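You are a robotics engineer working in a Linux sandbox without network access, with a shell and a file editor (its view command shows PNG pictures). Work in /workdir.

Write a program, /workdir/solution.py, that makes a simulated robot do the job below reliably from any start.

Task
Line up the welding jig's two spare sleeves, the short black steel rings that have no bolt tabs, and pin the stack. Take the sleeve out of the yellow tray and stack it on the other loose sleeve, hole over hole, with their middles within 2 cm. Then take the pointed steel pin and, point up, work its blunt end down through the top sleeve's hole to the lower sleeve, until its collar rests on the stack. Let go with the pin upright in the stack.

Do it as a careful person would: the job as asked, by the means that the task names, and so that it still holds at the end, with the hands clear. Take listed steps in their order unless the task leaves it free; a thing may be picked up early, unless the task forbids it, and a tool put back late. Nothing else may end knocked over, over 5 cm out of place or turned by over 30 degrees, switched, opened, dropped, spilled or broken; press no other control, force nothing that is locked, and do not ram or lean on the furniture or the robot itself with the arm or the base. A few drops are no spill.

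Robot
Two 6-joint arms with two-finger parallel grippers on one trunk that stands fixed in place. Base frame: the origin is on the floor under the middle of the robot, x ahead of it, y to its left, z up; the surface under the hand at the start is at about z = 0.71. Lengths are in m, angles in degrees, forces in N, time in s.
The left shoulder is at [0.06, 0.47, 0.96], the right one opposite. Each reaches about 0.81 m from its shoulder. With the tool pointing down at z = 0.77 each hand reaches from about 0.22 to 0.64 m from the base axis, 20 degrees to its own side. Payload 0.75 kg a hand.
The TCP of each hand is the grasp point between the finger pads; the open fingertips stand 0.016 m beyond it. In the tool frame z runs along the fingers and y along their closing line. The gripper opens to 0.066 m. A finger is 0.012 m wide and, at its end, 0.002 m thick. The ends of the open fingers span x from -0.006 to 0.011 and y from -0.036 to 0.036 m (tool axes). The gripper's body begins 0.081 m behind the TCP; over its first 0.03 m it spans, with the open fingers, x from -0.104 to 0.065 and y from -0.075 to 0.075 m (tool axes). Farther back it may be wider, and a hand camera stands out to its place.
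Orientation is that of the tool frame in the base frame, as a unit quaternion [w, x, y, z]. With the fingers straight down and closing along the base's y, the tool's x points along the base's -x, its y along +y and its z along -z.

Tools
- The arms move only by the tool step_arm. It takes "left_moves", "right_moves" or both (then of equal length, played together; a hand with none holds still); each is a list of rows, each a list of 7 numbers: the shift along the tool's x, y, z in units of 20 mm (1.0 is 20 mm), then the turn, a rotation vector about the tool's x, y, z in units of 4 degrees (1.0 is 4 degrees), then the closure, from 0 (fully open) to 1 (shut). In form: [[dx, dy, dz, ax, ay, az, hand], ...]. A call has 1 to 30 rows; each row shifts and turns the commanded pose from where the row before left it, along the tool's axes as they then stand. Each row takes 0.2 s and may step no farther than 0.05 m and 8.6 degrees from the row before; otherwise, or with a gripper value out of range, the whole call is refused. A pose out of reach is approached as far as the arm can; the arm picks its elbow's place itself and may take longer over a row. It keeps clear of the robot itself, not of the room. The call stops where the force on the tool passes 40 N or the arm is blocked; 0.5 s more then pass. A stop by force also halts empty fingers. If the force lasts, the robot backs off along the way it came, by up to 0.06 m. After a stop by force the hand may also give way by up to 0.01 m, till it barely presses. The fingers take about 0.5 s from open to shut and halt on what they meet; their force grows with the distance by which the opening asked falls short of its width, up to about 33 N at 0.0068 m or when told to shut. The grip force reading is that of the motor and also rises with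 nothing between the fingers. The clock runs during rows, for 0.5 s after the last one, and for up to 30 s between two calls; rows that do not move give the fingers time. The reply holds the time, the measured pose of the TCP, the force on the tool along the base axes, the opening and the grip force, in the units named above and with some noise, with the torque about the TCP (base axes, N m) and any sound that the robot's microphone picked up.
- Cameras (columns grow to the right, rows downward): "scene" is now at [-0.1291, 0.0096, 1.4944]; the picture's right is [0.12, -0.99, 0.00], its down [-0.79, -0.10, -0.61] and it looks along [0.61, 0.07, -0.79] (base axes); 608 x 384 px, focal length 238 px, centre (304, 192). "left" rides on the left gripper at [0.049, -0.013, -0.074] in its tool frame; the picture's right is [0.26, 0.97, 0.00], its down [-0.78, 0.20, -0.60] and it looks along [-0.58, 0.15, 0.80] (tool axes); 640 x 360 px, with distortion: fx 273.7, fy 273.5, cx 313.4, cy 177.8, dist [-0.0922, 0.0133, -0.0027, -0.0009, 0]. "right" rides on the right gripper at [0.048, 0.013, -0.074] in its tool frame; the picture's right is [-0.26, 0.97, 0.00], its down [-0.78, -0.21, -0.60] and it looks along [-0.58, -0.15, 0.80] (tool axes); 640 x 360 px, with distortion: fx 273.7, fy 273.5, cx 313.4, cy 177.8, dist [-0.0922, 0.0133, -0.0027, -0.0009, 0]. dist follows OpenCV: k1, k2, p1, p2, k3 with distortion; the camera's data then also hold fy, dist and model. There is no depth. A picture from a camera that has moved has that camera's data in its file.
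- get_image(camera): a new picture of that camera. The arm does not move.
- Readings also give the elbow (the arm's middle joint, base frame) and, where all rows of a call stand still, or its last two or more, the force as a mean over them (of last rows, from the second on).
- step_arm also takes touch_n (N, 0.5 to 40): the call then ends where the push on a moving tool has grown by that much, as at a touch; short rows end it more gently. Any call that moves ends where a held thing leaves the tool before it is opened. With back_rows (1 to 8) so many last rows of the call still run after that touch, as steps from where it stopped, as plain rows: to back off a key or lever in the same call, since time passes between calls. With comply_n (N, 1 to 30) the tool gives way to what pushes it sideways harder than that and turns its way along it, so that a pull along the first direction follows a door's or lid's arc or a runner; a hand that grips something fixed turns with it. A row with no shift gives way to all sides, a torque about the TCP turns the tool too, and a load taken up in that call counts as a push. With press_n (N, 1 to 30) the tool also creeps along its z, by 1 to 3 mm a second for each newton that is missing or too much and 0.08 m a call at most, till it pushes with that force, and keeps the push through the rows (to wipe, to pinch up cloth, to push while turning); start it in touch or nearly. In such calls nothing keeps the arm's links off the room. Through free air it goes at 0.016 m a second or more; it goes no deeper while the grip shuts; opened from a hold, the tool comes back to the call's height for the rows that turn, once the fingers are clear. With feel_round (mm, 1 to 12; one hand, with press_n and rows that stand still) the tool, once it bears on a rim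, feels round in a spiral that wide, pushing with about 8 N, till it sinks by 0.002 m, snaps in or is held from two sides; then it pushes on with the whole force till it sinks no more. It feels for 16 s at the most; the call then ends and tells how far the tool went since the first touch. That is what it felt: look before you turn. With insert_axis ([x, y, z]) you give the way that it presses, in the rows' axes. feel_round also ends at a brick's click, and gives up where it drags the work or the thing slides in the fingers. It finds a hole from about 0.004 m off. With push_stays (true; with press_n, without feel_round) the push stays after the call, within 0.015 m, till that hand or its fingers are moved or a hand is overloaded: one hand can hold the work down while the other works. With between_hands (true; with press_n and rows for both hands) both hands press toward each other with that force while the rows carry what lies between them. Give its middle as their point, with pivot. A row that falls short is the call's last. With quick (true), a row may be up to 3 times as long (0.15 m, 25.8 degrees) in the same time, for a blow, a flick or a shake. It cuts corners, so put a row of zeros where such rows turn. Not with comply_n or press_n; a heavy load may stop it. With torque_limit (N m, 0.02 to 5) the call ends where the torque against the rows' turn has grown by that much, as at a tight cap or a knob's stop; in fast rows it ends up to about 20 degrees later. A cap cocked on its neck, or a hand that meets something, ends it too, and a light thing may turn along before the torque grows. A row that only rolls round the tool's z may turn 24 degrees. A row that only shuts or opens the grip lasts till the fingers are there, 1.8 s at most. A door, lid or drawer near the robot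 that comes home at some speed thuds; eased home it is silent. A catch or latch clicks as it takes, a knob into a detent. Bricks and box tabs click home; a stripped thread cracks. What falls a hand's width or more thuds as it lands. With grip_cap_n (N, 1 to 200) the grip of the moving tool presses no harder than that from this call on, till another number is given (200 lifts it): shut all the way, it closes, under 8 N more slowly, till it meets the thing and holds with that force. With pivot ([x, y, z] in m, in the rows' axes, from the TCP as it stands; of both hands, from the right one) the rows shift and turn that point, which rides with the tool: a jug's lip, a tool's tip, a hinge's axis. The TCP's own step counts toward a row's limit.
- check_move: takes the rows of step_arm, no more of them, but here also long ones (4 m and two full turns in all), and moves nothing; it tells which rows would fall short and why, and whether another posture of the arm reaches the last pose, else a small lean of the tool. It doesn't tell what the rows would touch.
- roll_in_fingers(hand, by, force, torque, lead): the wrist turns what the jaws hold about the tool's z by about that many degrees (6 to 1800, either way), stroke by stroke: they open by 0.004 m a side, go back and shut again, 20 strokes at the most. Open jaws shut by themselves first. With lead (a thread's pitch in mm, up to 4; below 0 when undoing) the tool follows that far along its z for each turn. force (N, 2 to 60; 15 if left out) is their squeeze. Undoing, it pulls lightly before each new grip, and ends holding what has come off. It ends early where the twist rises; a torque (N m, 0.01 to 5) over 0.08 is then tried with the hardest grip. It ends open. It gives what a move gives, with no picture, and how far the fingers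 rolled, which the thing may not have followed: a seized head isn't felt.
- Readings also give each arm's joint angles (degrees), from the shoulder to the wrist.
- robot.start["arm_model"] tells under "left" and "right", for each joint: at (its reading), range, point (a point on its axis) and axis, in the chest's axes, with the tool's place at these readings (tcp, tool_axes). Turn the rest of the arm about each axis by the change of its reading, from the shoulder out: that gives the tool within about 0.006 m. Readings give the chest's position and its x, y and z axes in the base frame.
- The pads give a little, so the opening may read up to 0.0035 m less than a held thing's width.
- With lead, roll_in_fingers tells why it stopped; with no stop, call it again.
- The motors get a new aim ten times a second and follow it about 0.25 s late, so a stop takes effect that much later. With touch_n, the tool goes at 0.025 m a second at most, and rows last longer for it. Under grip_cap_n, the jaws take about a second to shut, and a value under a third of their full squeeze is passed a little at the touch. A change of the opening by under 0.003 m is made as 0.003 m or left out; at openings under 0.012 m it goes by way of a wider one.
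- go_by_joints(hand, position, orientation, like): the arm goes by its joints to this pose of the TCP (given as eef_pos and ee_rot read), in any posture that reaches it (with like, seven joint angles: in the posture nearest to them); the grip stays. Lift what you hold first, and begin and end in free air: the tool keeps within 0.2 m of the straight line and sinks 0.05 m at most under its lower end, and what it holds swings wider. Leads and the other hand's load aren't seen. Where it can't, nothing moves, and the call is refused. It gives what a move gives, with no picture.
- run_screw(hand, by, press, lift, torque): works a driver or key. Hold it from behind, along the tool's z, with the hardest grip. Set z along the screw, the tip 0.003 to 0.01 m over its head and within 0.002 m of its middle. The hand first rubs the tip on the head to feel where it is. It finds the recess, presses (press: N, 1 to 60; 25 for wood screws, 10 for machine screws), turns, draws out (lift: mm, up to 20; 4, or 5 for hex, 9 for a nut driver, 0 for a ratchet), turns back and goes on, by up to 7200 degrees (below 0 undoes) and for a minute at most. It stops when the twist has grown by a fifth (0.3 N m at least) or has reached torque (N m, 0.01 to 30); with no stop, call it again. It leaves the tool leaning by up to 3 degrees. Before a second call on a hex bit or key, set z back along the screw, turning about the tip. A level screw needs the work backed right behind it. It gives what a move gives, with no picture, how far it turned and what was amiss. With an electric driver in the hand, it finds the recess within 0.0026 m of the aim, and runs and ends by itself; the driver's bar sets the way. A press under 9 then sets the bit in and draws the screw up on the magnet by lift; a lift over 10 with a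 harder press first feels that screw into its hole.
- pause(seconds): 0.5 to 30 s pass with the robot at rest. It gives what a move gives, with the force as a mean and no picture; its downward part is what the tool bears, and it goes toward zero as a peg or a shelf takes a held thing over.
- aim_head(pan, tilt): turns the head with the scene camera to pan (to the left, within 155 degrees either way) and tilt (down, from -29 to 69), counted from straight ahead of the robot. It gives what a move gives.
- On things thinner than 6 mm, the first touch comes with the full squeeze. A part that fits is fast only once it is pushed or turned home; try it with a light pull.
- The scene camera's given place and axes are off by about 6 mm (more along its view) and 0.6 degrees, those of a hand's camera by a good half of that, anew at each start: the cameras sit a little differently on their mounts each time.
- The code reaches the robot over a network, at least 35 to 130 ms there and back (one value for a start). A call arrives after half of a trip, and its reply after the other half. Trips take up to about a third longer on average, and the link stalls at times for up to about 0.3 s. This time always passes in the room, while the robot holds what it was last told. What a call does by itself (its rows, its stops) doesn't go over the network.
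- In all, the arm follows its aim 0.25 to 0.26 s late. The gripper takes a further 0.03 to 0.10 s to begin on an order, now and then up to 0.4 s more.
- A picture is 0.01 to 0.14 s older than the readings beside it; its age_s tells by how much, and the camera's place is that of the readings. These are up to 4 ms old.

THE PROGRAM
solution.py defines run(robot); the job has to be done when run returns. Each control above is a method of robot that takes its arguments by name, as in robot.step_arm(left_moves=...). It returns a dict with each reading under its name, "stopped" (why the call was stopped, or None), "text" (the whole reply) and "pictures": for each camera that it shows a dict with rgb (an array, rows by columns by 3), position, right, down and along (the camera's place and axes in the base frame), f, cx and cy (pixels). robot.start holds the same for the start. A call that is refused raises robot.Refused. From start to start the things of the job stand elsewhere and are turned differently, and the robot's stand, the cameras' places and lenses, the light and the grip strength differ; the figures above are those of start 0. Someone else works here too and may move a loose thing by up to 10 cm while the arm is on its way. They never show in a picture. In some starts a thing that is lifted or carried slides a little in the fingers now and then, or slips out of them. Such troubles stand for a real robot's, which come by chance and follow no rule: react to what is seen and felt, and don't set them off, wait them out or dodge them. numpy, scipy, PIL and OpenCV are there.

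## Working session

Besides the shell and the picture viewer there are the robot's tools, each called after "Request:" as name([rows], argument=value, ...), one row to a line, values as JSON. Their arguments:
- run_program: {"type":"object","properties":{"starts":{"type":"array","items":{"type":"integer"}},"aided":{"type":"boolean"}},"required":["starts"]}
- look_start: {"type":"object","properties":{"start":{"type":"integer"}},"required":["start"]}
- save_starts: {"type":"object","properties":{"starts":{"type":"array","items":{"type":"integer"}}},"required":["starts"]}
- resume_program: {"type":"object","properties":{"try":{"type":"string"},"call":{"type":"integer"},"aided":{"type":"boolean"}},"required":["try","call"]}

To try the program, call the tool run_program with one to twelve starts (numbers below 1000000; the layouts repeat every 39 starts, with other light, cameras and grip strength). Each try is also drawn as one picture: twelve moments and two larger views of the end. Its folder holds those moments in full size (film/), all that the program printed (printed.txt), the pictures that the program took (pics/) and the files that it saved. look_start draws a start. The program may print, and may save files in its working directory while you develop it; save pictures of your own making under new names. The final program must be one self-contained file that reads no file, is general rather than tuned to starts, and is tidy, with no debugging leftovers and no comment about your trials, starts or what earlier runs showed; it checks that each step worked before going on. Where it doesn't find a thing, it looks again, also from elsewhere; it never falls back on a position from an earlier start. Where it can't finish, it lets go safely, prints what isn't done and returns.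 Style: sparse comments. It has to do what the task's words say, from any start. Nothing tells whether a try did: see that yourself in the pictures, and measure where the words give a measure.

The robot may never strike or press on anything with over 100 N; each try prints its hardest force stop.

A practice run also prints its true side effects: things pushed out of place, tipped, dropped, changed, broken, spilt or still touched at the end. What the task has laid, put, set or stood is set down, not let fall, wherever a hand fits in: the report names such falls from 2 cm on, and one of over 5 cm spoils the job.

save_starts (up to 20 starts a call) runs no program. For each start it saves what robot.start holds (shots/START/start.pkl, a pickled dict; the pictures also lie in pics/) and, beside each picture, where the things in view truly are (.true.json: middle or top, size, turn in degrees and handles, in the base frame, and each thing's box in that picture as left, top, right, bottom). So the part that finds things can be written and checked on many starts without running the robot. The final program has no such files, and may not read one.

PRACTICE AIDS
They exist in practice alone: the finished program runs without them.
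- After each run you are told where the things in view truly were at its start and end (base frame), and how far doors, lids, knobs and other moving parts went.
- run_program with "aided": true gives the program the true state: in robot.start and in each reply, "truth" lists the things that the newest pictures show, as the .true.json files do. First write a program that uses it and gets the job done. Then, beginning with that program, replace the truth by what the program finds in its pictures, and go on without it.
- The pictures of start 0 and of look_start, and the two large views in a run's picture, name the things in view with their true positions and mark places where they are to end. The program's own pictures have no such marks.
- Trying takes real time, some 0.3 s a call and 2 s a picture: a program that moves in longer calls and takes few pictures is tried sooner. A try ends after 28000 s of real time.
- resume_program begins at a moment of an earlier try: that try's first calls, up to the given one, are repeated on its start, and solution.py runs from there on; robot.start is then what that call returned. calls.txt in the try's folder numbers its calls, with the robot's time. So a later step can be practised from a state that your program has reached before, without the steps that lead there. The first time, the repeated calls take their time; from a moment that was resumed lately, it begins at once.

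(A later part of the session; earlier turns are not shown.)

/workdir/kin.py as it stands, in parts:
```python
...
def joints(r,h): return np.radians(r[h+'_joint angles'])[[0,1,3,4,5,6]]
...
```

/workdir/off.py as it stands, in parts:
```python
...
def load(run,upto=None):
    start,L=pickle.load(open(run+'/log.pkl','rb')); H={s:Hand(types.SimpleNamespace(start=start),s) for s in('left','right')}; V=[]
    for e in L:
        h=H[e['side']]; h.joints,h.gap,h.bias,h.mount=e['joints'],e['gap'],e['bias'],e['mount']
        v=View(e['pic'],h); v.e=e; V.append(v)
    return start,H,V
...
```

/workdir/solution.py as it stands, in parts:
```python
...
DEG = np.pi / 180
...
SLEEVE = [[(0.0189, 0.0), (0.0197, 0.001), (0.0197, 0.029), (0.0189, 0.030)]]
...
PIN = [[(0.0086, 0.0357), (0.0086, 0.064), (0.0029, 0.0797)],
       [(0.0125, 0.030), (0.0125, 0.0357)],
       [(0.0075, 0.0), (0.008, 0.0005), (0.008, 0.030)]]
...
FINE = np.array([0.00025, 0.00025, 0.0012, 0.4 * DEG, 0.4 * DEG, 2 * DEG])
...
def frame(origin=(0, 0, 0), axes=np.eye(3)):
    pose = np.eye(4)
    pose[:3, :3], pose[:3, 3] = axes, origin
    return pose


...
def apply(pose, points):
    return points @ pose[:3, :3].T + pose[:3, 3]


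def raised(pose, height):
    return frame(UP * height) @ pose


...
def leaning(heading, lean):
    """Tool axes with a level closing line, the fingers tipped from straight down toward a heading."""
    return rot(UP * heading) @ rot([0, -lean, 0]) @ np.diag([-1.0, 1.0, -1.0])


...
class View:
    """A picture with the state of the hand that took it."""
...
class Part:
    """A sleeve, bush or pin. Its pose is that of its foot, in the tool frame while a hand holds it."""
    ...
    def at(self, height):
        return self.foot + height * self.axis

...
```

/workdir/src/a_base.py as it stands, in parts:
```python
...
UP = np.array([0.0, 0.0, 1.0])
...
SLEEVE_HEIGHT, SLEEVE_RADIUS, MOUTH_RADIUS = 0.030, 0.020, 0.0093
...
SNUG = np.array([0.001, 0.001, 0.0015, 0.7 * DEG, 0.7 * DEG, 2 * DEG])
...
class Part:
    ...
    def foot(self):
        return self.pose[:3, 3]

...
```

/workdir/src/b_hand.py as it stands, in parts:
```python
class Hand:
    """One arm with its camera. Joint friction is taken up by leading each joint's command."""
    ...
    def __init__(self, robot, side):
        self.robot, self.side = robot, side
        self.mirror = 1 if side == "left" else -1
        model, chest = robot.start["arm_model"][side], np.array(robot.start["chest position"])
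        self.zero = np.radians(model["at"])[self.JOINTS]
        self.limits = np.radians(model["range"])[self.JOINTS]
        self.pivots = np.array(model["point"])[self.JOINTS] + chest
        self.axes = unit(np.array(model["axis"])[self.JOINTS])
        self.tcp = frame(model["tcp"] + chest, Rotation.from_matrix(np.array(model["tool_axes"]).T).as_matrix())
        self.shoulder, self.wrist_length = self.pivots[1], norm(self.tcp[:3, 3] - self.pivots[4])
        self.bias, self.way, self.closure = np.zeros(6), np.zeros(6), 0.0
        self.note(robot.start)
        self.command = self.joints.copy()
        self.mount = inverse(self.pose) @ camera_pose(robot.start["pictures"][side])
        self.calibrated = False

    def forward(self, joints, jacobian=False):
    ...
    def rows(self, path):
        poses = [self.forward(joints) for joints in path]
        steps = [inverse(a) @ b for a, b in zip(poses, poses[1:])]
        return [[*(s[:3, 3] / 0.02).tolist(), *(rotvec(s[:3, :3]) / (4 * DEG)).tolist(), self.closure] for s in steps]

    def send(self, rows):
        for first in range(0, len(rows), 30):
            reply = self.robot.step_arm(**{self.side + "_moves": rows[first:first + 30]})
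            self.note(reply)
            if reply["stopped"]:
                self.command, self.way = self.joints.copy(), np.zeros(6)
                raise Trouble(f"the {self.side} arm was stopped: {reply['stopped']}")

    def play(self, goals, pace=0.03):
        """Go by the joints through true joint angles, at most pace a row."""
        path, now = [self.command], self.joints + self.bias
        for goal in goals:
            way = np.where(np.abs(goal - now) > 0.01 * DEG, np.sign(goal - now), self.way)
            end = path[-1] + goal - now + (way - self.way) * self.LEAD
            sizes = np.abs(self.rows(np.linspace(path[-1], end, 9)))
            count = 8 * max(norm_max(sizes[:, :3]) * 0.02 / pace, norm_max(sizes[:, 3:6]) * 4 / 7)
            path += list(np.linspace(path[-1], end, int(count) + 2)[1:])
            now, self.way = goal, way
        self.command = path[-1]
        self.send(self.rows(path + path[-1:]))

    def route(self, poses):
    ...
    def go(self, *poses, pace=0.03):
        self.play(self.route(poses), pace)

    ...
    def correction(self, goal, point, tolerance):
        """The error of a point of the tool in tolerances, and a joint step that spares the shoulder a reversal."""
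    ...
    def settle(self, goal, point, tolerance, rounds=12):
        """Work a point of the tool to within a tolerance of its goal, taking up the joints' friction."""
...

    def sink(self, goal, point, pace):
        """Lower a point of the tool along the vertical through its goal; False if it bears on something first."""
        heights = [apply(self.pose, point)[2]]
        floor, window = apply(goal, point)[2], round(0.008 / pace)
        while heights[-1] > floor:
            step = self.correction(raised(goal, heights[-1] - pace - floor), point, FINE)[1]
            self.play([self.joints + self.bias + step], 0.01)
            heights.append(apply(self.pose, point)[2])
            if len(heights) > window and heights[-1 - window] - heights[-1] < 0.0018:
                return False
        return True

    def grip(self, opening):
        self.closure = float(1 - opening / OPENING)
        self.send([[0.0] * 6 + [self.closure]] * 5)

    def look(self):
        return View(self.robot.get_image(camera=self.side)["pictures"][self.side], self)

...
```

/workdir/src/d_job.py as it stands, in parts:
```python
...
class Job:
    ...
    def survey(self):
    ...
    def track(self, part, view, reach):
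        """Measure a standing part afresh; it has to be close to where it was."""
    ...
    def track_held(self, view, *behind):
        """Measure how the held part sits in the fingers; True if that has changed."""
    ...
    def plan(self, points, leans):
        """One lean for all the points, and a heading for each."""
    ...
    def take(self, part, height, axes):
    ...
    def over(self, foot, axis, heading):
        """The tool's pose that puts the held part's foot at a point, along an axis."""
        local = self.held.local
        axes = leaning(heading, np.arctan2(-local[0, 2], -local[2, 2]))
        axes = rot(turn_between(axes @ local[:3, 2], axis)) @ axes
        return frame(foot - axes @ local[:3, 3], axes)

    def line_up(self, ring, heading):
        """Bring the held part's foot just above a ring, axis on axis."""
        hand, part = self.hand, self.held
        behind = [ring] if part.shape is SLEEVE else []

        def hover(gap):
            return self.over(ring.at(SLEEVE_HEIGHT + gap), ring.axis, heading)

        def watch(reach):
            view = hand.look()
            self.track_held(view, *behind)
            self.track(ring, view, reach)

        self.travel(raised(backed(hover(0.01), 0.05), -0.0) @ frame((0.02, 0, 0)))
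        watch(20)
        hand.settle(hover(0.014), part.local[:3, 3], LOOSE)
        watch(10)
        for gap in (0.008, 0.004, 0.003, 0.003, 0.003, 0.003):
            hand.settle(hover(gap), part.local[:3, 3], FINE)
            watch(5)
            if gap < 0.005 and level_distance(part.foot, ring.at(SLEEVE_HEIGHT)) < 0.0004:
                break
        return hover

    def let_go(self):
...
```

```bash
cd /workdir; ls runs; cat runs/012_start3/printed.txt | head -120; tail -5 runs/012_start3/calls.txt | cut -c1-300; cat t12.py
```

```text
002_start1
004_start0
005_start0
006_start0
006_start1
006_start3
007_start1
008_start13
009_start13
010_start13
010_start2
010_start23
010_start31
010_start32
010_start6
011_start1
012_start1
012_start3
013_start3
014_start1
cal True [ 0.   -0.13 -0.25  1.33 -1.03 -5.3 ]
plan 18.0 [ -2.58 -53.61]
  v12 upper [282.4 177.1 714.5] ax [-0. -0.] m 0.95 
  v13 upper [282.1 177.2 714. ] ax [-0.1 -0.1] m 0.92 
  v14 upper [282.  177.5 713.4] ax [-0.2 -0.1] m 0.87 
    grip 0 0.0398
  v15 held [ 8.4  0.4 24.8] ax [17.2  0.2] m 0.91 
  v16 held [ 8.4  0.4 24.8] ax [17.2  0.2] m 0.99 
  v16 lower [381.7  32.6 708.7] ax [-0. -0.] m 1.00 rel [-21.6   27.99  57.48]
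  v17 held [ 8.4  0.4 24.8] ax [17.2  0.2] m 1.00 
  v17 lower [381.7  33.1 708.1] ax [-0.1 -0. ] m 0.94 rel [-0.13  0.97 13.88]
    settle True 8 [ 0.01  0.17  1.15 -0.25 -0.17 -0.14]
  v18 held [ 8.4  0.4 24.8] ax [17.2  0.2] m 0.99 
  v18 lower [381.9  33.  708. ] ax [-0.1 -0.1] m 0.94 rel [-0.1  -0.08  6.96]
    settle False 12 [ 1.38  0.24  2.43 -0.01 -0.12  0.25]
  v19 held [ 8.4  0.4 24.8] ax [17.2  0.2] m 0.99 
  v19 lower [381.7  32.9 707.7] ax [-0.1 -0.1] m 0.92 rel [-1.28 -0.15  1.93]
    settle True 6 [ 0.14  0.2  -0.35  0.38  0.03  0.03]
  v20 held [ 8.4  0.4 24.8] ax [17.2  0.2] m 0.98 
  v20 lower [381.6  32.9 707.7] ax [-0.2 -0.1] m 0.92 rel [-0.02 -0.2   3.35]
    sink False 8 [ -0.55   0.95 -13.44   0.14   0.12   0.24]
  v21 upper [379.1  31.6 739.8] ax [-0.3  0. ] m 0.77 
  v21 lower [381.8  32.6 708.1] ax [-0.1 -0.1] m 0.89 
plan 18.0 [-49.11 -53.99]
  v22 pin [482.7 126.5 711.8] ax [-0. -0.] m 0.94 
  v23 pin [483.  126.7 710.9] ax [-0.1  0.1] m 0.96 
  v24 pin [483.1 126.4 710.3] ax [-0.1  0.1] m 0.84 
    grip 0 0.0168
  v25 held [18.4  1.1 52.5] ax [14.8 -0.9] m 1.00 SLID
  v26 held [18.4  1.  52.5] ax [14.9 -0.9] m 0.98 
  v26 upper [379.1  31.4 740.7] ax [-0.4  0. ] m 0.64 rel [-16.64  25.32  54.73]
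  v27 held [18.3  1.  52.5] ax [14.8 -0.9] m 1.00 
  v27 upper [379.4  31.7 740.2] ax [-0.5  0. ] m 0.80 rel [-0.96  0.12 14.78]
    settle False 12 [-0.49  0.93 -0.46 -0.13 -0.28 -0.09]
  v28 held [18.3  1.  52.6] ax [14.8 -0.8] m 0.99 
  v28 upper [379.3  31.7 740.3] ax [-0.6  0. ] m 0.81 rel [ 0.49 -1.06  8.3 ]
    settle False 12 [ 0.55 -0.12  0.52 -0.12 -0.27  0.13]
  v29 held [18.3  0.9 52.5] ax [14.8 -0.8] m 1.00 
  v29 upper [379.2  32.1 740.1] ax [-0.6  0. ] m 0.71 rel [-0.43 -0.2   3.67]
    settle False 12 [ 0.1  -0.1   0.94 -0.22 -0.08  0.23]
  v30 held [18.3  0.9 52.6] ax [14.8 -0.7] m 1.00 
  v30 upper [379.4  31.9 740.1] ax [-0.7  0. ] m 0.70 rel [-0.33  0.24  2.06]
    settle False 12 [ 0.05 -0.58  0.56  0.17  0.34 -0.02]
  v31 held [18.3  0.9 52.5] ax [14.7 -0.7] m 0.99 
  v31 upper [378.7  32.4 739.9] ax [-0.8  0. ] m 0.72 rel [0.69 0.11 2.69]
    settle True 11 [ 0.01 -0.19  0.6  -0.37 -0.03 -0.04]
  v32 held [18.2  0.9 52.6] ax [14.7 -0.7] m 1.00 
  v32 upper [379.   32.6 740.1] ax [-0.9  0. ] m 0.71 rel [-0.35 -0.09  2.14]
    sink True 9 [-1.   -0.27  0.3  -0.13  0.31  0.04]
    sink False 16 [ -0.35   1.03 -10.82   0.36  -0.03   0.05]
  v34 pin [379.2  31.6 741.2] ax [-0.9  0.5] m 0.99 
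  v34 upper [379.1  32.1 740. ] ax [-0.8  0. ] m 0.65 
222 226.2 s step_arm
223 227.4 s step_arm
224 229.0 s step_arm
225 229.1 s get_image
226 230.7 s step_arm
import pickle,sys,numpy as np
np.set_printoptions(suppress=True,linewidth=220,precision=2,formatter={'float':lambda x:'%5.2f'%x})
M=[m for m in pickle.load(open(sys.argv[1]+'/mov.pkl','rb')) if m[0]=='left']
a,b=int(sys.argv[2]),int(sys.argv[3])
for p,m in zip(M,M[1:]):
    if a<=m[6]<=b: print(m[6],m[3],'dc',np.degrees(m[1]-p[1]),'dq',np.degrees(m[2]-p[2]),'off',np.degrees(m[1]-m[2]))
```

```bash
cd /workdir; python3 t12.py runs/012_start3 28 34; sed -n 150,200p runs/012_start3/calls.txt | cut -c1-200
```

```text
28 2 dc [-0.05  1.74 -2.03 -0.10  1.80  0.35] dq [-0.05  1.76 -1.89 -0.05  1.44  0.18] off [-0.12  0.17 -0.52  0.70  0.21 -0.21]
28 2 dc [ 0.17  0.07 -0.33 -0.07  0.57  0.04] dq [-0.05  0.03 -0.13  0.06  0.24 -0.08] off [ 0.11  0.21 -0.71  0.58  0.54 -0.09]
28 2 dc [ 0.08  0.05 -0.21 -0.14  0.35  0.10] dq [ 0.02  0.05 -0.39 -0.13  0.79  0.08] off [ 0.16  0.20 -0.54  0.57  0.09 -0.07]
28 2 dc [ 0.04  0.02  0.43  0.00 -0.48  0.04] dq [-0.00  0.01 -0.02 -0.02  0.01  0.01] off [ 0.20  0.21 -0.09  0.59 -0.40 -0.04]
28 2 dc [ 0.06  0.00  0.19  0.23 -0.40  0.06] dq [ 0.08  0.18 -0.07  0.02 -0.03  0.22] off [ 0.18  0.03  0.17  0.80 -0.77 -0.19]
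28 2 dc [-0.19  0.00 -0.39 -0.23 -0.04 -0.31] dq [-0.00  0.03  0.03 -0.08 -0.90 -0.27] off [-0.00  0.00 -0.25  0.64  0.10 -0.24]
28 2 dc [-0.06 -0.00 -0.19  0.27  1.02  0.26] dq [ 0.00  0.02 -0.06  0.05  0.79  0.12] off [-0.06 -0.02 -0.38  0.86  0.32 -0.09]
28 2 dc [-0.06  0.00 -0.14  0.01  0.18 -0.22] dq [-0.04 -0.00  0.01  0.06  0.12 -0.02] off [-0.08 -0.01 -0.53  0.81  0.38 -0.30]
28 2 dc [-0.00  0.00 -0.18 -0.24  0.05 -0.02] dq [ 0.01  0.03 -0.02 -0.00 -0.02  0.01] off [-0.09 -0.04 -0.69  0.58  0.44 -0.32]
28 2 dc [-0.01  0.00 -0.21 -0.06  0.14 -0.05] dq [ 0.02  0.02 -0.16 -0.10  0.20  0.06] off [-0.12 -0.07 -0.74  0.61  0.38 -0.44]
28 2 dc [-0.04  0.00 -0.06  0.24 -0.13 -0.07] dq [-0.05  0.01 -0.29  0.05  0.11 -0.12] off [-0.10 -0.08 -0.51  0.81  0.14 -0.40]
28 2 dc [ 0.19  0.00  0.51  0.02 -0.12  0.01] dq [-0.01  0.04 -0.03  0.18  0.00  0.04] off [ 0.10 -0.12  0.03  0.65  0.02 -0.43]
29 2 dc [ 0.08  0.00  0.96 -0.47 -1.22  0.22] dq [-0.01 -0.03  0.59 -0.38 -0.61 -0.04] off [ 0.19 -0.08  0.40  0.56 -0.59 -0.17]
29 2 dc [ 0.12  0.01  0.43  0.29 -0.68  0.13] dq [ 0.23  0.04  0.44 -0.27 -0.81  0.49] off [ 0.08 -0.11  0.39  1.11 -0.46 -0.52]
29 2 dc [-0.27  0.00 -0.35  0.29  0.26 -0.32] dq [-0.06  0.03  0.02  0.32 -0.04 -0.24] off [-0.13 -0.14  0.02  1.08 -0.16 -0.60]
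29 2 dc [-0.06  0.00 -0.15 -0.00  0.26 -0.04] dq [-0.01  0.02 -0.01  0.01 -0.01 -0.01] off [-0.18 -0.16 -0.11  1.08  0.10 -0.63]
29 2 dc [-0.07  0.00 -0.17 -0.01  0.30 -0.03] dq [-0.09  0.02  0.03  0.04 -0.04 -0.11] off [-0.17 -0.17 -0.31  1.03  0.44 -0.55]
29 2 dc [ 0.19  0.00 -0.23 -0.25  0.37  0.22] dq [ 0.01 -0.09 -0.11  0.03  0.74 -0.10] off [ 0.01 -0.09 -0.43  0.76  0.08 -0.23]
29 2 dc [ 0.01  0.00  0.36 -0.06 -0.63  0.10] dq [-0.01  0.02 -0.07  0.00  0.04 -0.01] off [ 0.04 -0.11 -0.01  0.69 -0.59 -0.12]
29 2 dc [ 0.05  0.00  0.12 -0.06 -0.53  0.11] dq [-0.04  0.09 -0.12 -0.04 -0.52  0.08] off [ 0.12 -0.20  0.23  0.67 -0.60 -0.09]
29 2 dc [ 0.08  0.00  0.08 -0.01  0.27  0.03] dq [ 0.04 -0.00  0.31 -0.19 -0.35  0.24] off [ 0.17 -0.20 -0.00  0.86  0.02 -0.30]
29 2 dc [ 0.04 -0.00 -0.56  0.34  0.52 -0.27] dq [-0.00 -0.05 -0.05  0.15  0.34 -0.04] off [ 0.21 -0.15 -0.51  1.04  0.21 -0.52]
29 2 dc [ 0.06  0.00 -0.16  0.00  0.07 -0.07] dq [-0.01  0.03 -0.09  0.06  0.16 -0.04] off [ 0.28 -0.18 -0.57  0.99  0.12 -0.55]
29 2 dc [ 0.06  0.00 -0.08 -0.25 -0.12 -0.06] dq [ 0.00  0.03 -0.09  0.21  0.07 -0.37] off [ 0.34 -0.21 -0.56  0.53 -0.06 -0.24]
30 2 dc [ 0.06 -0.00  0.50 -0.31 -0.34  0.36] dq [ 0.04  0.02 -0.01 -0.14 -0.17 -0.02] off [ 0.36 -0.23 -0.04  0.36 -0.23  0.14]
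30 2 dc [ 0.02  0.00  0.22 -0.18 -0.13  0.22] dq [ 0.07  0.02 -0.06 -0.19 -0.04  0.17] off [ 0.31 -0.25  0.23  0.37 -0.33  0.19]
30 2 dc [-0.20  0.00  0.25 -0.03 -0.06  0.14] dq [ 0.00  0.00  0.06 -0.56 -0.09  0.32] off [ 0.11 -0.25  0.42  0.90 -0.30  0.00]
30 2 dc [-0.04 -0.00  0.14  0.64  0.13  0.06] dq [ 0.01  0.01  0.09  0.44  0.07  0.27] off [ 0.05 -0.27  0.47  1.10 -0.24 -0.21]
30 2 dc [-0.05  0.00  0.03  0.00 -0.11 -0.38] dq [ 0.00 -0.01  0.07 -0.00 -0.05  0.01] off [-0.01 -0.26  0.42  1.10 -0.31 -0.60]
30 2 dc [-0.06  0.00 -0.33  0.00  0.12 -0.21] dq [-0.04  0.03 -0.04  0.19  0.28 -0.14] off [-0.02 -0.29  0.13  0.92 -0.47 -0.67]
30 2 dc [-0.00  0.00 -0.05 -0.35 -0.30 -0.15] dq [-0.00 -0.02  0.04  0.00 -0.09 -0.52] off [-0.02 -0.27  0.04  0.56 -0.68 -0.30]
30 2 dc [-0.02  0.00 -0.08 -0.11 -0.15  0.35] dq [-0.02  0.03  0.03 -0.29 -0.71  0.14] off [-0.02 -0.30 -0.07  0.74 -0.12 -0.09]
30 2 dc [ 0.17  0.00 -0.16  0.36  0.71  0.13] dq [ 0.00  0.01 -0.02  0.07  0.20  0.34] off [ 0.15 -0.31 -0.22  1.04  0.39 -0.30]
30 2 dc [ 0.04  0.00 -0.17  0.05  0.44 -0.28] dq [ 0.01 -0.03 -0.09  0.09  0.91 -0.11] off [ 0.18 -0.28 -0.29  1.00 -0.08 -0.46]
30 2 dc [ 0.00  0.00  0.01 -0.01 -0.61 -0.03] dq [ 0.00  0.07 -0.59  0.03  0.05 -0.06] off [ 0.18 -0.35  0.30  0.96 -0.75 -0.43]
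30 2 dc [-0.00  0.00  0.81 -0.26 -0.44 -0.01] dq [ 0.01 -0.05  0.71 -0.04 -0.72 -0.21] off [ 0.17 -0.30  0.40  0.75 -0.46 -0.23]
31 2 dc [ 0.02 -0.00 -0.42 -0.10  0.19  0.38] dq [ 0.00  0.05  0.08 -0.21 -0.17  0.12] off [ 0.18 -0.36 -0.09  0.86 -0.10  0.02]
31 2 dc [ 0.05 -0.00 -0.32  0.28  0.37  0.15] dq [ 0.01  0.01 -0.01  0.46  0.03  0.16] off [ 0.22 -0.37 -0.41  0.67  0.24  0.02]
31 2 dc [ 0.01  0.00 -0.34 -0.57  0.37 -0.25] dq [ 0.02 -0.00 -0.29 -0.67  0.45 -0.01] off [ 0.20 -0.36 -0.45  0.78  0.16 -0.22]
31 2 dc [ 0.00  0.00 -0.01  0.45 -0.19  0.32] dq [ 0.03  0.02 -0.51  0.24  0.41  0.30] off [ 0.17 -0.38  0.06  0.99 -0.44 -0.20]
31 2 dc [-0.19 -1.64  1.27 -0.01 -1.01 -0.32] dq [ 0.02 -0.03  0.86  0.16 -1.04 -0.06] off [-0.04 -1.99  0.46  0.81 -0.41 -0.45]
31 2 dc [-0.07 -0.44  0.17 -0.38 -0.05 -0.10] dq [-0.07 -0.09  0.34 -0.01 -0.10 -0.47] off [-0.04 -2.34  0.29  0.44 -0.36 -0.08]
31 2 dc [ 0.00 -0.21 -0.44 -0.11  0.13  0.36] dq [ 0.02 -0.31  0.02 -0.42 -0.04  0.36] off [-0.05 -2.24 -0.17  0.76 -0.18 -0.07]
31 2 dc [ 0.01  0.00  0.32  0.47 -0.23  0.01] dq [-0.03 -0.03  0.03  0.11 -0.22  0.27] off [-0.01 -2.21  0.12  1.11 -0.19 -0.34]
31 2 dc [ 0.23 -0.00  0.04  0.13  0.13 -0.36] dq [ 0.02 -0.02  0.02  0.47  0.09 -0.47] off [ 0.21 -2.19  0.14  0.77 -0.15 -0.23]
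31 2 dc [ 0.01 -0.00  0.05 -0.45 -0.20  0.26] dq [ 0.01 -0.01 -0.02 -0.00  0.02  0.01] off [ 0.21 -2.17  0.21  0.32 -0.37  0.03]
31 2 dc [ 0.00  0.00  0.13 -0.28 -0.16  0.09] dq [ 0.02 -0.07  0.48 -0.58 -0.68  0.32] off [ 0.19 -2.10 -0.14  0.63  0.15 -0.21]
31 2 dc [ 0.01 -0.00 -0.56  0.46  0.49 -0.28] dq [ 0.05 -0.02 -0.02  0.04  0.13  0.04] off [ 0.15 -2.08 -0.69  1.05  0.51 -0.52]
32 2 dc [ 0.01  0.00 -0.17  0.16  0.35 -0.05] dq [ 0.01 -0.01 -0.56  0.29  0.95 -0.02] off [ 0.15 -2.08 -0.29  0.93 -0.09 -0.55]
32 2 dc [-0.01  0.00  0.69 -0.31 -0.69 -0.09] dq [ 0.03 -0.06  0.08 -0.13 -0.29 -0.32] off [ 0.11 -2.01  0.32  0.74 -0.49 -0.33]
32 2 dc [-0.23  0.00  0.46  0.25 -0.43  0.32] dq [-0.03 -0.02  0.21  0.29 -0.22 -0.13] off [-0.08 -2.00  0.57  0.70 -0.70  0.13]
32 2 dc [-0.02  0.00  0.25 -0.41 -0.25  0.21] dq [-0.08 -0.05  0.78 -0.17 -0.92  0.38] off [-0.02 -1.95  0.04  0.46 -0.02 -0.05]
32 2 dc [ 0.23  1.64 -1.23 -0.10  1.22 -0.22] dq [ 0.02  0.01 -0.54 -0.41  0.85 -0.01] off [ 0.19 -0.32 -0.65  0.77  0.35 -0.26]
32 2 dc [ 0.08  0.46 -0.46  0.48  0.34  0.23] dq [ 0.11  0.01 -0.81  0.08  0.74  0.05] off [ 0.17  0.13 -0.30  1.17 -0.05 -0.07]
32 2 dc [-0.20  0.47  0.60  0.22 -0.43  0.00] dq [ 0.00  0.28  0.25  0.51 -0.49  0.12] off [-0.03  0.32  0.05  0.89  0.01 -0.19]
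32 2 dc [-0.07  0.04  0.07 -0.49  0.23 -0.34] dq [-0.03  0.06  0.06 -0.26 -0.02 -0.04] off [-0.07  0.29  0.05  0.65  0.26 -0.49]
32 2 dc [-0.02  0.00 -0.34 -0.05  0.21 -0.11] dq [-0.08  0.05 -0.02 -0.01  0.28 -0.68] off [-0.01  0.24 -0.26  0.61  0.20  0.08]
32 2 dc [ 0.20  0.00 -0.11  0.25  0.03  0.51] dq [-0.01  0.12 -0.09  0.01  0.30  0.50] off [ 0.20  0.11 -0.28  0.85 -0.07  0.09]
32 2 dc [ 0.08  0.00 -0.24 -0.23 -0.12  0.03] dq [ 0.15  0.04 -0.27 -0.34  0.04  0.33] off [ 0.12  0.07 -0.25  0.97 -0.23 -0.21]
33 2 dc [-0.23  0.00  0.59  0.29 -0.49 -0.27] dq [-0.03  0.04 -0.04  0.27 -0.29 -0.26] off [-0.08  0.03  0.38  0.98 -0.43 -0.22]
33 2 dc [-0.06  0.00  0.25 -0.33 -0.11  0.23] dq [-0.03  0.01  0.14 -0.25 -0.04  0.46] off [-0.12  0.02  0.48  0.90 -0.49 -0.45]
33 2 dc [-0.01  0.00  0.26  0.24 -0.31 -0.39] dq [-0.06  0.02  0.52  0.20 -0.72 -0.17] off [-0.06  0.01  0.21  0.94 -0.08 -0.67]
33 2 dc [ 0.20  0.11  0.01 -0.32 -0.11 -0.14] dq [ 0.02  0.02 -0.00 -0.06 -0.00 -0.46] off [ 0.12  0.10  0.22  0.68 -0.19 -0.34]
33 2 dc [ 0.01  0.11  0.02 -0.00 -0.14  0.34] dq [-0.01  0.02 -0.01  0.00 -0.01 -0.01] off [ 0.14  0.19  0.25  0.67 -0.32 -0.00]
33 2 dc [ 0.02  0.10  0.03 -0.00 -0.14  0.14] dq [-0.01  0.05 -0.06  0.06  0.09 -0.04] off [ 0.17  0.24  0.34  0.61 -0.55  0.18]
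33 2 dc [ 0.03  0.07  0.09 -0.05 -0.24  0.16] dq [ 0.03  0.11  0.17 -0.20 -0.32  0.68] off [ 0.16  0.20  0.27  0.76 -0.47 -0.34]
33 2 dc [ 0.02  0.12 -0.00  0.24 -0.16 -0.40] dq [-0.00  0.13  0.00  0.20 -0.47 -0.52] off [ 0.19  0.18  0.26  0.80 -0.16 -0.22]
33 2 dc [ 0.00  0.07  0.04 -0.27  0.27  0.27] dq [ 0.05  0.11  0.03 -0.54  0.07  0.37] off [ 0.13  0.14  0.27  1.07  0.05 -0.33]
33 2 dc [-0.24  0.24 -0.33  0.59 -0.23 -0.29] dq [-0.11  0.17  0.09  0.77 -0.15 -0.57] off [ 0.01  0.21 -0.14  0.88 -0.03 -0.06]
33 2 dc [ 0.00  0.26 -0.05 -0.45 -0.24  0.31] dq [-0.01  0.35 -0.10 -0.14  0.05  0.37] off [ 0.02  0.12 -0.09  0.57 -0.32 -0.11]
33 2 dc [ 0.19  0.20  0.41 -0.18 -0.62 -0.28] dq [ 0.02  0.18  0.10 -0.40 -0.34  0.01] off [ 0.19  0.14  0.22  0.79 -0.60 -0.40]
33 2 dc [ 0.02  0.21  0.08  0.39 -0.54 -0.02] dq [-0.02  0.36 -0.05  0.17 -0.28 -0.01] off [ 0.23 -0.01  0.36  1.01 -0.86 -0.41]
33 2 dc [ 0.04  0.15  0.21  0.03 -0.62 -0.04] dq [ 0.01  0.07  0.33  0.04 -1.25 -0.14] off [ 0.26  0.07  0.23  1.00 -0.23 -0.31]
33 2 dc [ 0.02  0.20 -0.33  0.01  0.48  0.23] dq [ 0.02  0.05  0.06  0.11  0.26  0.18] off [ 0.26  0.22 -0.17  0.90 -0.02 -0.26]
33 2 dc [ 0.01  0.26 -0.09 -0.32  0.00 -0.29] dq [-0.01  0.28 -0.08  0.05  0.05 -0.29] off [ 0.28  0.20 -0.17  0.53 -0.07 -0.26]
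33 2 dc [ 0.00  0.22  0.33 -0.12 -0.41  0.27] dq [-0.01  0.35 -0.02  0.05 -0.24 -0.13] off [ 0.29  0.07  0.19  0.35 -0.23  0.14]
33 2 dc [ 0.01  0.18  0.12 -0.15 -0.44  0.13] dq [ 0.11  0.04  0.11 -0.74 -0.32  0.57] off [ 0.19  0.21  0.20  0.94 -0.35 -0.29]
33 2 dc [-0.23  0.21  0.04  0.65 -0.23 -0.27] dq [-0.03  0.32 -0.11  0.52 -0.07 -0.34] off [-0.01  0.10  0.34  1.07 -0.51 -0.22]
33 2 dc [-0.06  0.15  0.18  0.02 -0.44  0.24] dq [-0.05  0.09  0.12  0.05 -0.40  0.17] off [-0.02  0.15  0.39  1.03 -0.55 -0.14]
33 2 dc [-0.01  0.18  0.09 -0.26 -0.21 -0.26] dq [-0.04  0.13  0.17  0.10 -0.30 -0.09] off [ 0.01  0.20  0.31  0.67 -0.45 -0.31]
33 2 dc [ 0.19  0.24 -0.34 -0.14 -0.15 -0.03] dq [ 0.02  0.11 -0.19 -0.10  0.11  0.07] off [ 0.18  0.34  0.17  0.64 -0.72 -0.41]
33 2 dc [ 0.02  0.15  0.45 -0.05 -0.26 -0.05] dq [ 0.01  0.00  0.12  0.02 -0.63 -0.41] off [ 0.20  0.49  0.50  0.57 -0.35 -0.05]
33 2 dc [-0.00  0.15  0.06 -0.01  0.42  0.37] dq [ 0.10 -0.02  0.07 -0.38 -0.07  0.72] off [ 0.09  0.65  0.50  0.95  0.14 -0.41]
33 2 dc [-0.23  0.18 -0.00  0.44  0.37 -0.37] dq [-0.18 -0.01  0.00  0.72  0.29 -0.75] off [ 0.04  0.84  0.49  0.67  0.22 -0.02]
34 5 dc [ 0.00  0.00  0.00  0.00  0.00  0.00] dq [-0.07  0.66  0.05 -0.04  0.35  0.00] off [ 0.11  0.17  0.44  0.71 -0.14 -0.02]
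34 4 dc [-0.01 -2.82  0.64 -0.00  0.95  0.00] dq [ 0.00 -0.45  0.79  0.01  0.86 -0.05] off [ 0.10 -2.19  0.29  0.70 -0.05  0.03]
34 3 dc [-0.03 -1.37 -0.43  0.00  0.20  0.24] dq [-0.00 -1.30 -0.02  0.00  0.24  0.46] off [ 0.08 -2.27 -0.11  0.70 -0.08 -0.19]
34 5 dc [-0.01 -4.29  1.54 -0.27  2.35 -0.27] dq [ 0.06 -4.20  0.55 -0.45  2.78 -0.30] off [ 0.02 -2.37  0.88  0.88 -0.52 -0.16]
150 158.5 s step_arm
151 159.5 s step_arm
152 160.5 s step_arm
153 161.4 s step_arm
154 162.4 s step_arm
155 163.4 s step_arm
156 163.5 s get_image
157 164.5 s step_arm
158 165.5 s step_arm
159 166.4 s step_arm
160 167.4 s step_arm
161 168.4 s step_arm
162 169.4 s step_arm
163 170.4 s step_arm
164 171.3 s step_arm
165 172.3 s step_arm
166 173.3 s step_arm
167 174.3 s step_arm
168 175.2 s step_arm
169 175.3 s get_image
170 176.3 s step_arm
171 177.3 s step_arm
172 178.3 s step_arm
173 179.4 s step_arm
174 180.6 s step_arm
175 181.6 s step_arm
176 182.5 s step_arm
177 183.5 s step_arm
178 184.5 s step_arm
179 185.4 s step_arm
180 186.4 s step_arm
181 187.4 s step_arm
182 187.5 s get_image
183 188.5 s step_arm
184 189.5 s step_arm
185 190.4 s step_arm
186 191.4 s step_arm
187 192.4 s step_arm
188 193.4 s step_arm
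189 194.3 s step_arm
190 195.3 s step_arm
191 196.3 s step_arm
192 197.3 s step_arm
193 198.3 s step_arm
194 198.3 s get_image
195 199.3 s step_arm
196 200.3 s step_arm
197 201.3 s step_arm
198 202.3 s step_arm
199 203.3 s step_arm
200 204.2 s step_arm
```

```bash
cd /workdir; cat > shim.py <<'E'


# ---- dev shim ----
import pickle as _pk, time as _time, traceback as _tb, sys as _sys, types as _types, os as _os
np.set_printoptions(suppress=True, linewidth=220, precision=2)
_LOG, _MOV = [], []
_look, _run, _send = Hand.look, run, Hand.send
_N = {"calls": 0, "all": 0}
class _Proxy:
    def __init__(self, robot): self._r, self.start, self.Refused = robot, robot.start, robot.Refused
    def __getattr__(self, name):
        f = getattr(self._r, name)
        def g(*a, **k):
            _N["all"] += 1
            _N["last"] = f(*a, **k)
            return _N["last"]
        return g
def _mod():
    m = _types.ModuleType("solmod"); _sys.modules["solmod"] = m
    for k, v in list(globals().items()):
        if isinstance(v, type) and k in ("Hand", "Job", "Part", "View"): v.__module__ = "solmod"; setattr(m, k, v)
class _P(_pk.Pickler):
    def persistent_id(self, o): return "PIN" if o is PIN else "SLEEVE" if o is SLEEVE else "robot" if isinstance(o, _Proxy) else None
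class _U(_pk.Unpickler):
    def persistent_load(self, k): return {"PIN": PIN, "SLEEVE": SLEEVE, "robot": _N["robot"]}[k]
def checkpoint(job, name):
    _mod(); _P(open(f"ck_{name}.pkl", "wb")).dump((job, _N["all"], _N["start"])); print("checkpoint", name, "call", _N["all"])
def restore(path):
    _mod(); job, _N["all"], _N["start"] = _U(open("/workdir/runs/" + path, "rb")).load(); return job
def _dev_look(self):
    d = self.robot.get_image(camera=self.side)
    v = View(d["pictures"][self.side], self)
    v.index = len(_LOG)
    _LOG.append(dict(side=self.side, pic=d["pictures"][self.side], joints=self.joints.copy(), gap=self.gap, truth=d.get("truth"),
                     bias=self.bias.copy(), mount=self.mount.copy(), where=_sys._getframe(1).f_code.co_name, fits=[]))
    return v
Hand.look = _dev_look
_fit = Part.fit
def _dev_fit(self, views, *a, **k):
    m = _fit(self, views, *a, **k)
    if len(views) <= 3:
        for v in views:
            if hasattr(v, "index") and v.index < len(_LOG):
                _LOG[v.index]["fits"].append(("pin" if self.shape is PIN else "sleeve", self.local.copy(), self.holder is not None, m, id(self)))
    return m
Part.fit = _dev_fit
exec(open("/workdir/devhooks.py").read())
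def run(robot):
    _N["robot"], _N["start"] = _Proxy(robot), robot.start
    try:
        globals().get("experiment", _run)(_N["robot"])
    except Exception:
        print(_tb.format_exc())
    finally:
        _pk.dump((_N["start"], _LOG), open("log.pkl", "wb")); _pk.dump(_MOV, open("mov.pkl", "wb"))
E
cat > build.sh <<'E'
#!/bin/bash
cd /workdir
python3 - "$@" <<'P'
import glob,sys
s='\n\n\n'.join(open(f).read().strip('\n') for f in sorted(glob.glob('src/[a-x]_*.py')))+'\n'
if 'final' not in sys.argv:
    s+=open('shim.py').read()
    for f in sys.argv[1:]: s+='\n'+open(f).read()
open('solution.py','w').write(s); compile(s,'solution.py','exec'); print(len(s.splitlines()),'lines')
P
E
python3 - <<'E'
import re
s=open('/workdir/src/b_hand.py').read()
a=s.index('    def sink('); b=s.index('    def grip(')
s=s[:a]+'''    def sink(self, goal, point, pace, press=0.55 * DEG):
        """Lower a point of the tool along the vertical through its goal; False if it bears on something first."""
        floor = apply(goal, point)[2]
        while (height := apply(self.pose, point)[2] - floor) > 0:
            if self.lag > self.free_lag + press:
                return False
            step = self.correction(raised(goal, height - pace), point, FINE)[1]
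            step[1] = max(step[1], 0.05 * DEG)
            self.play([self.joints + self.bias + step], 0.01)
        return True

'''+s[b:]
s=s.replace('''        self.command = path[-1]
        self.send(self.rows(path + path[-1:]))
''','''        self.command, before = path[-1], self.joints
        self.send(self.rows(path + path[-1:]))
        if self.joints[1] - before[1] > 0.15 * DEG:
            self.free_lag = self.lag

    @property
    def lag(self):
        """How far the shoulder trails its command, which grows as the hand bears on something."""
        return self.command[1] - self.joints[1]
''')
s=s.replace("self.calibrated = False\n","self.calibrated, self.free_lag = False, 0.0\n",1)
open('/workdir/src/b_hand.py','w').write(s)
E
cat > exp2.py <<'E'
def experiment(robot):
    job = Job(robot)
    job.idle.go(frame((0.3, 0.4 * job.idle.mirror, 1.0), leaning(0, 0)))
    job.survey()
    checkpoint(job, "surveyed")
    hand, upper, lower, pin = job.hand, job.upper, job.lower, job.pin
    lean, headings = job.plan([upper.at(0.019), lower.at(0.049)], np.arange(14, 39, 4) * DEG)
    job.take(upper, 0.019, leaning(headings[0], lean))
    checkpoint(job, "sleeve")
    hover = job.line_up(lower, headings[1])
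    hand.sink(hover(-0.008), upper.local[:3, 3], 0.001)
    job.let_go()
    view = hand.look()
    job.track(upper, view, 8)
    job.track(lower, view, 8)
    checkpoint(job, "stacked")
    lean, headings = job.plan([pin.at(0.05), upper.at(0.08)], np.arange(14, 47, 4) * DEG)
    job.take(pin, 0.05, leaning(headings[0], lean))
    job.heading = headings[1]
    checkpoint(job, "pin")
    job.line_up(upper, headings[1])
    checkpoint(job, "hover")
E
sed -i 's/for gap in (0.008, 0.004, 0.003, 0.003, 0.003, 0.003):/for gap in (0.008, 0.004):/; s/hand.settle(hover(gap), part.local\[:3, 3\], FINE)/hand.settle(hover(gap), part.local[:3, 3], FINE * [2, 2, 1.5, 2, 2, 1], 6)/' src/d_job.py
./build.sh exp2.py
```

```text
934 lines
```

Request:
run_program(starts=[1], aided=true)

```text
start 1: the program ran to its end; ended at 137 s after 125 calls; force stops 0; side effects: pin is still touched; pin does not stay where it was left; picture: runs/015_start1/film.png
truly, at the start (base frame, m): spare bush middle [0.33, 0.23, 0.729], turned -90.0 degrees; spare bush middle [0.498, 0.009, 0.725], turned -25.0 degrees; locating pin middle [0.53, 0.18, 0.75], turned -90.0 degrees; pin tray middle [0.35, 0.23, 0.727], turned -90.0 degrees; shim middle [0.5, -0.215, 0.711], turned -65.0 degrees; gusset bracket middle [0.65, 0.2, 0.728], turned -78.0 degrees
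truly, at the end (base frame, m): spare bush middle [0.5, 0.007, 0.755], turned -144.0 degrees; spare bush middle [0.498, 0.009, 0.725], turned -25.0 degrees; locating pin middle [0.5, 0.007, 0.813], turned -95.0 degrees; shim middle [0.5, -0.215, 0.711], turned -65.0 degrees; gusset bracket middle [0.65, 0.2, 0.728], turned -78.0 degrees; pin tray middle [0.35, 0.23, 0.727], turned -90.0 degrees; shim middle [0.61, -0.275, 0.712], turned -125.0 degrees
truly, parts that move: front right hand clamp turns from 0 (shut) to 75 (open) degrees: -0 at the start, -0 to -0 on the way, -0 at the end
cal True [ 0.   -0.17 -0.19 -0.14 -0.6   1.65]
checkpoint surveyed call 25
plan 22.0 [  8.83 -46.13]
  v12 upper [333.5 230.  714.7] ax [-0.1  0.1] m 0.98 
  v13 upper [333.  230.3 714.1] ax [-0.2  0. ] m 1.00 
  v14 upper [333.1 230.6 713.9] ax [-0.4 -0.1] m 0.92 
    grip 0 0.0414
  v15 held [ 9.1  0.1 24. ] ax [21.1  0.5] m 0.99 SLID
checkpoint sleeve call 48
  v16 held [ 9.1  0.1 24. ] ax [21.1  0.5] m 0.91 
  v16 lower [502.2  10.6 711.4] ax [-0. -0.] m 1.00 rel [-30.3   28.91  47.29]
  v17 held [ 9.1  0.1 24. ] ax [21.1  0.5] m 0.90 
  v17 lower [503.    9.6 709.2] ax [-0. -0.] m 0.99 rel [-1.77  1.18 17.18]
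  v18 held [ 9.1  0.1 24. ] ax [21.1  0.5] m 0.91 
  v18 lower [503.3   9.8 708.6] ax [-0.1 -0. ] m 0.99 rel [-0.76 -0.11  7.53]
  v19 held [ 9.1  0.1 24. ] ax [21.1  0.5] m 0.91 
  v19 lower [503.3   9.5 708.7] ax [-0.1 -0.1] m 0.97 rel [ 0.35 -1.01  4.08]
    sink False 11 [-0.47  0.51 -9.68  0.16  0.21 -0.01]
  v20 upper [504.    8.5 740.6] ax [-0.3  0.1] m 0.72 
  v20 lower [503.4   9.5 707.9] ax [-0.1 -0.1] m 0.97 
checkpoint stacked call 82
plan 22.0 [-41.32 -46.13]
  v21 pin [534.2 180.6 711.4] ax [-0.1  0. ] m 0.86 
  v22 pin [534.1 181.2 711.3] ax [-0.1  0. ] m 0.83 
  v23 pin [534.4 181.3 711.3] ax [-0.3 -0. ] m 0.67 
    grip 0 0.017
  v24 held [20.4  0.6 51.7] ax [18.4 -0.5] m 0.98 SLID
checkpoint pin call 106
  v25 held [20.4  0.5 51.7] ax [18.5 -0.5] m 0.97 
  v25 upper [504.2   8.  741.3] ax [-0.4  0.2] m 0.75 rel [-21.68  24.37  60.08]
  v26 held [20.3  0.5 51.7] ax [18.4 -0.5] m 0.97 
  v26 upper [504.1   8.2 741.4] ax [-0.4  0.1] m 0.93 rel [-1.98  0.76 13.58]
  v27 held [20.3  0.5 51.7] ax [18.4 -0.5] m 0.97 
  v27 upper [503.9   8.2 741.3] ax [-0.5  0.1] m 0.88 rel [ 0.19 -0.24  8.12]
  v28 held [20.3  0.5 51.7] ax [18.5 -0.5] m 0.95 
  v28 upper [504.1   8.2 741.1] ax [-0.6  0.2] m 0.91 rel [-0.22  0.08  3.85]
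checkpoint hover call 125
```

```bash
cd /workdir; cat > exp3.py <<'E'
def experiment(robot):
    job = restore("015_start1/ck_hover.pkl")
    hand, upper, lower, pin = job.hand, job.upper, job.lower, job.pin
    pt = pin.local[:3, 3].copy()
    def hover(gap, d): return job.over(upper.at(SLEEVE_HEIGHT + gap) + np.r_[d, 0] / 1e3, UP, job.heading)
    for d in [(0, 0), (1.2, 0), (-1.2, 0), (0, 1.2), (0, -1.2), (2, 0), (-2, 0), (0, 2), (0, -2), (2.8, 0), (0, -2.8)]:
        print("offset", d)
        hand.settle(hover(0.005, d), pt, SNUG * [1, 1, 1, 1, 1, 1], 6)
        view = hand.look(); job.track_held(view); job.track(upper, view, 5); pt = pin.local[:3, 3].copy()
        goal = hover(-0.005, d); floor = apply(goal, pt)[2]; out = []
        while (height := apply(hand.pose, pt)[2] - floor) > 0:
            if hand.lag > hand.free_lag + 0.55 * DEG: break
            step = hand.correction(raised(goal, height - 0.001), pt, FINE)[1]
            step[1] = max(step[1], 0.05 * DEG)
            hand.play([hand.joints + hand.bias + step], 0.01)
            r = (pin.foot - upper.at(0.03)) * 1e3
            if r[2] < 2.5: out.append("%.1f,%.1f,%.1f|%.2f" % (*r, np.degrees(hand.lag - hand.free_lag)))
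        print("   ", "IN " if height <= 0 else "RIM", "  ".join(out))
        view = hand.look(); job.track_held(view); job.track(copy(upper), view, 5)
        hand.settle(raised(hand.pose, 0.003 + max(0, upper.at(.03)[2] - pin.foot[2])), pt, SNUG, 6)
E
./build.sh exp3.py
```

```text
932 lines
```

Request:
resume_program(try="015_start1", call=125)

```text
start 1: the program ran to its end; ended at 150 s after 16 calls; force stops 0; side effects: pin is still touched; picture: runs/016_start1/film.png
truly, at the start (base frame, m): spare bush middle [0.33, 0.23, 0.729], turned -90.0 degrees; spare bush middle [0.498, 0.009, 0.725], turned -25.0 degrees; locating pin middle [0.53, 0.18, 0.75], turned -90.0 degrees; pin tray middle [0.35, 0.23, 0.727], turned -90.0 degrees; shim middle [0.5, -0.215, 0.711], turned -65.0 degrees; gusset bracket middle [0.65, 0.2, 0.728], turned -78.0 degrees
truly, at the end (base frame, m): spare bush middle [0.495, 0.015, 0.755], turned -145.0 degrees; spare bush middle [0.498, 0.009, 0.725], turned -25.0 degrees; locating pin middle [0.497, 0.013, 0.789], turned -95.0 degrees; shim middle [0.5, -0.215, 0.711], turned -65.0 degrees; gusset bracket middle [0.65, 0.2, 0.728], turned -78.0 degrees; pin tray middle [0.35, 0.23, 0.727], turned -90.0 degrees; shim middle [0.61, -0.275, 0.712], turned -125.0 degrees
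truly, parts that move: front right hand clamp turns from 0 (shut) to 75 (open) degrees: -0 at the start, -0 to -0 on the way, -0 at the end
offset (0, 0)
  v0 held [20.3  0.5 51.7] ax [18.5 -0.5] m 0.95 
  v0 upper [504.1   8.3 741.1] ax [-0.6  0.2] m 0.90 rel [-0.19  0.01  3.77]
    IN  -1.4,-0.8,1.9|0.00  0.4,0.7,1.7|0.21  -0.8,-0.2,0.1|0.00  1.7,1.1,-1.0|0.00  0.6,-0.6,-3.0|0.03  -0.1,0.1,-3.2|-0.04  -0.6,0.8,-6.2|0.00
  v1 held [19.3  0.7 51.4] ax [16.7 -0.8] m 0.89 SLID
  v1 ? [503.    9.5 740.8] ax [-0.6  0.2] m 0.79 rel [ 1.23 -0.99 -5.33]
offset (1.2, 0)
  v2 held [20.3  0.5 51.7] ax [18.4 -0.5] m 0.98 SLID
  v2 upper [502.5   9.8 741.2] ax [-0.7  0.2] m 0.92 rel [ 2.53 -1.11  4.24]
    IN  -2.2,5.7,-20.3|0.13
  ! track_held the held part is not where it was in the fingers
Traceback (most recent call last):
  File "solution.py", line 907, in run
    globals().get("experiment", _run)(_N["robot"])
    ~~~~~~~~~~~~~~~~~~~~~~~~~~~~~~~~~^^^^^^^^^^^^^
  File "solution.py", line 931, in experiment
    view = hand.look(); job.track_held(view); job.track(copy(upper), view, 5)
                        ~~~~~~~~~~~~~~^^^^^^
  File "<string>", line 5, in g
  File "solution.py", line 700, in track_held
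    raise Trouble("the held part is not where it was in the fingers")
<run_path>.Trouble: the held part is not where it was in the fingers
```

```bash
cd /workdir; python3 t12.py runs/016_start1 0 34; cat runs/016_start1/calls.txt | tail -18
```

```text
1 2 dc [-0.03  0.23 -0.26 -0.50  0.04 -0.37] dq [-0.01  0.02  0.01 -0.54 -0.07 -0.07] off [-0.12 -0.09 -0.04  0.23 -0.41 -0.21]
1 2 dc [-0.01  0.22 -0.25  0.42  0.08 -0.06] dq [ 0.01  0.18 -0.06  0.33 -0.01  0.13] off [-0.15 -0.04 -0.23  0.32 -0.33 -0.39]
1 2 dc [-0.02  0.17 -0.13 -0.31 -0.19 -0.18] dq [-0.10  0.29 -0.35 -0.39 -0.01 -0.21] off [-0.07 -0.16 -0.01  0.40 -0.51 -0.36]
1 2 dc [ 0.23  0.05  0.48  0.49 -0.13 -0.00] dq [ 0.02  0.02  0.38  0.48 -0.58 -0.25] off [ 0.14 -0.14  0.09  0.42 -0.06 -0.11]
1 2 dc [ 0.04  0.07  0.02 -0.32  0.21  0.29] dq [ 0.06  0.13 -0.29 -0.16  0.48  0.11] off [ 0.12 -0.20  0.40  0.25 -0.33  0.07]
1 2 dc [-0.17  0.05  0.21  0.01 -0.40  0.04] dq [-0.01  0.30 -0.05 -0.03  0.03  0.00] off [-0.04 -0.45  0.67  0.29 -0.77  0.10]
2 3 dc [-0.00  0.00 -1.99 -0.00  2.13  0.00] dq [ 0.01  0.11 -1.45  0.06  1.79 -0.08] off [-0.05 -0.56  0.13  0.23 -0.42  0.19]
2 2 dc [-0.04 -0.00 -0.49 -0.07  0.44  0.07] dq [ 0.03 -0.03 -0.35 -0.19  0.34  0.48] off [-0.13 -0.53 -0.02  0.35 -0.32 -0.23]
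2 2 dc [-0.19  0.65 -1.84  0.59  1.55 -0.46] dq [-0.09  0.20 -1.61  0.52  1.33 -0.21] off [-0.23 -0.09 -0.24  0.42 -0.09 -0.48]
2 2 dc [-0.13  0.84 -1.04 -0.26  0.86 -0.18] dq [-0.21  1.26 -1.87  0.09  1.37 -0.17] off [-0.15 -0.51  0.58  0.07 -0.61 -0.49]
3 4 dc [ 0.32  0.05  4.97 -0.35 -3.46 -0.21] dq [ 0.09 -0.08  4.75 -0.53 -3.74 -0.40] off [ 0.07 -0.37  0.80  0.25 -0.33 -0.30]
124 136.6 s step_arm
125 136.7 s get_image
126 136.8 s get_image
127 137.9 s step_arm
128 138.8 s step_arm
129 139.9 s step_arm
130 140.9 s step_arm
131 141.9 s step_arm
132 142.9 s step_arm
133 143.9 s step_arm
134 144.0 s get_image
135 145.2 s step_arm
136 146.2 s step_arm
137 147.2 s step_arm
138 148.2 s step_arm
139 148.3 s get_image
140 149.8 s step_arm
141 149.9 s get_image
```

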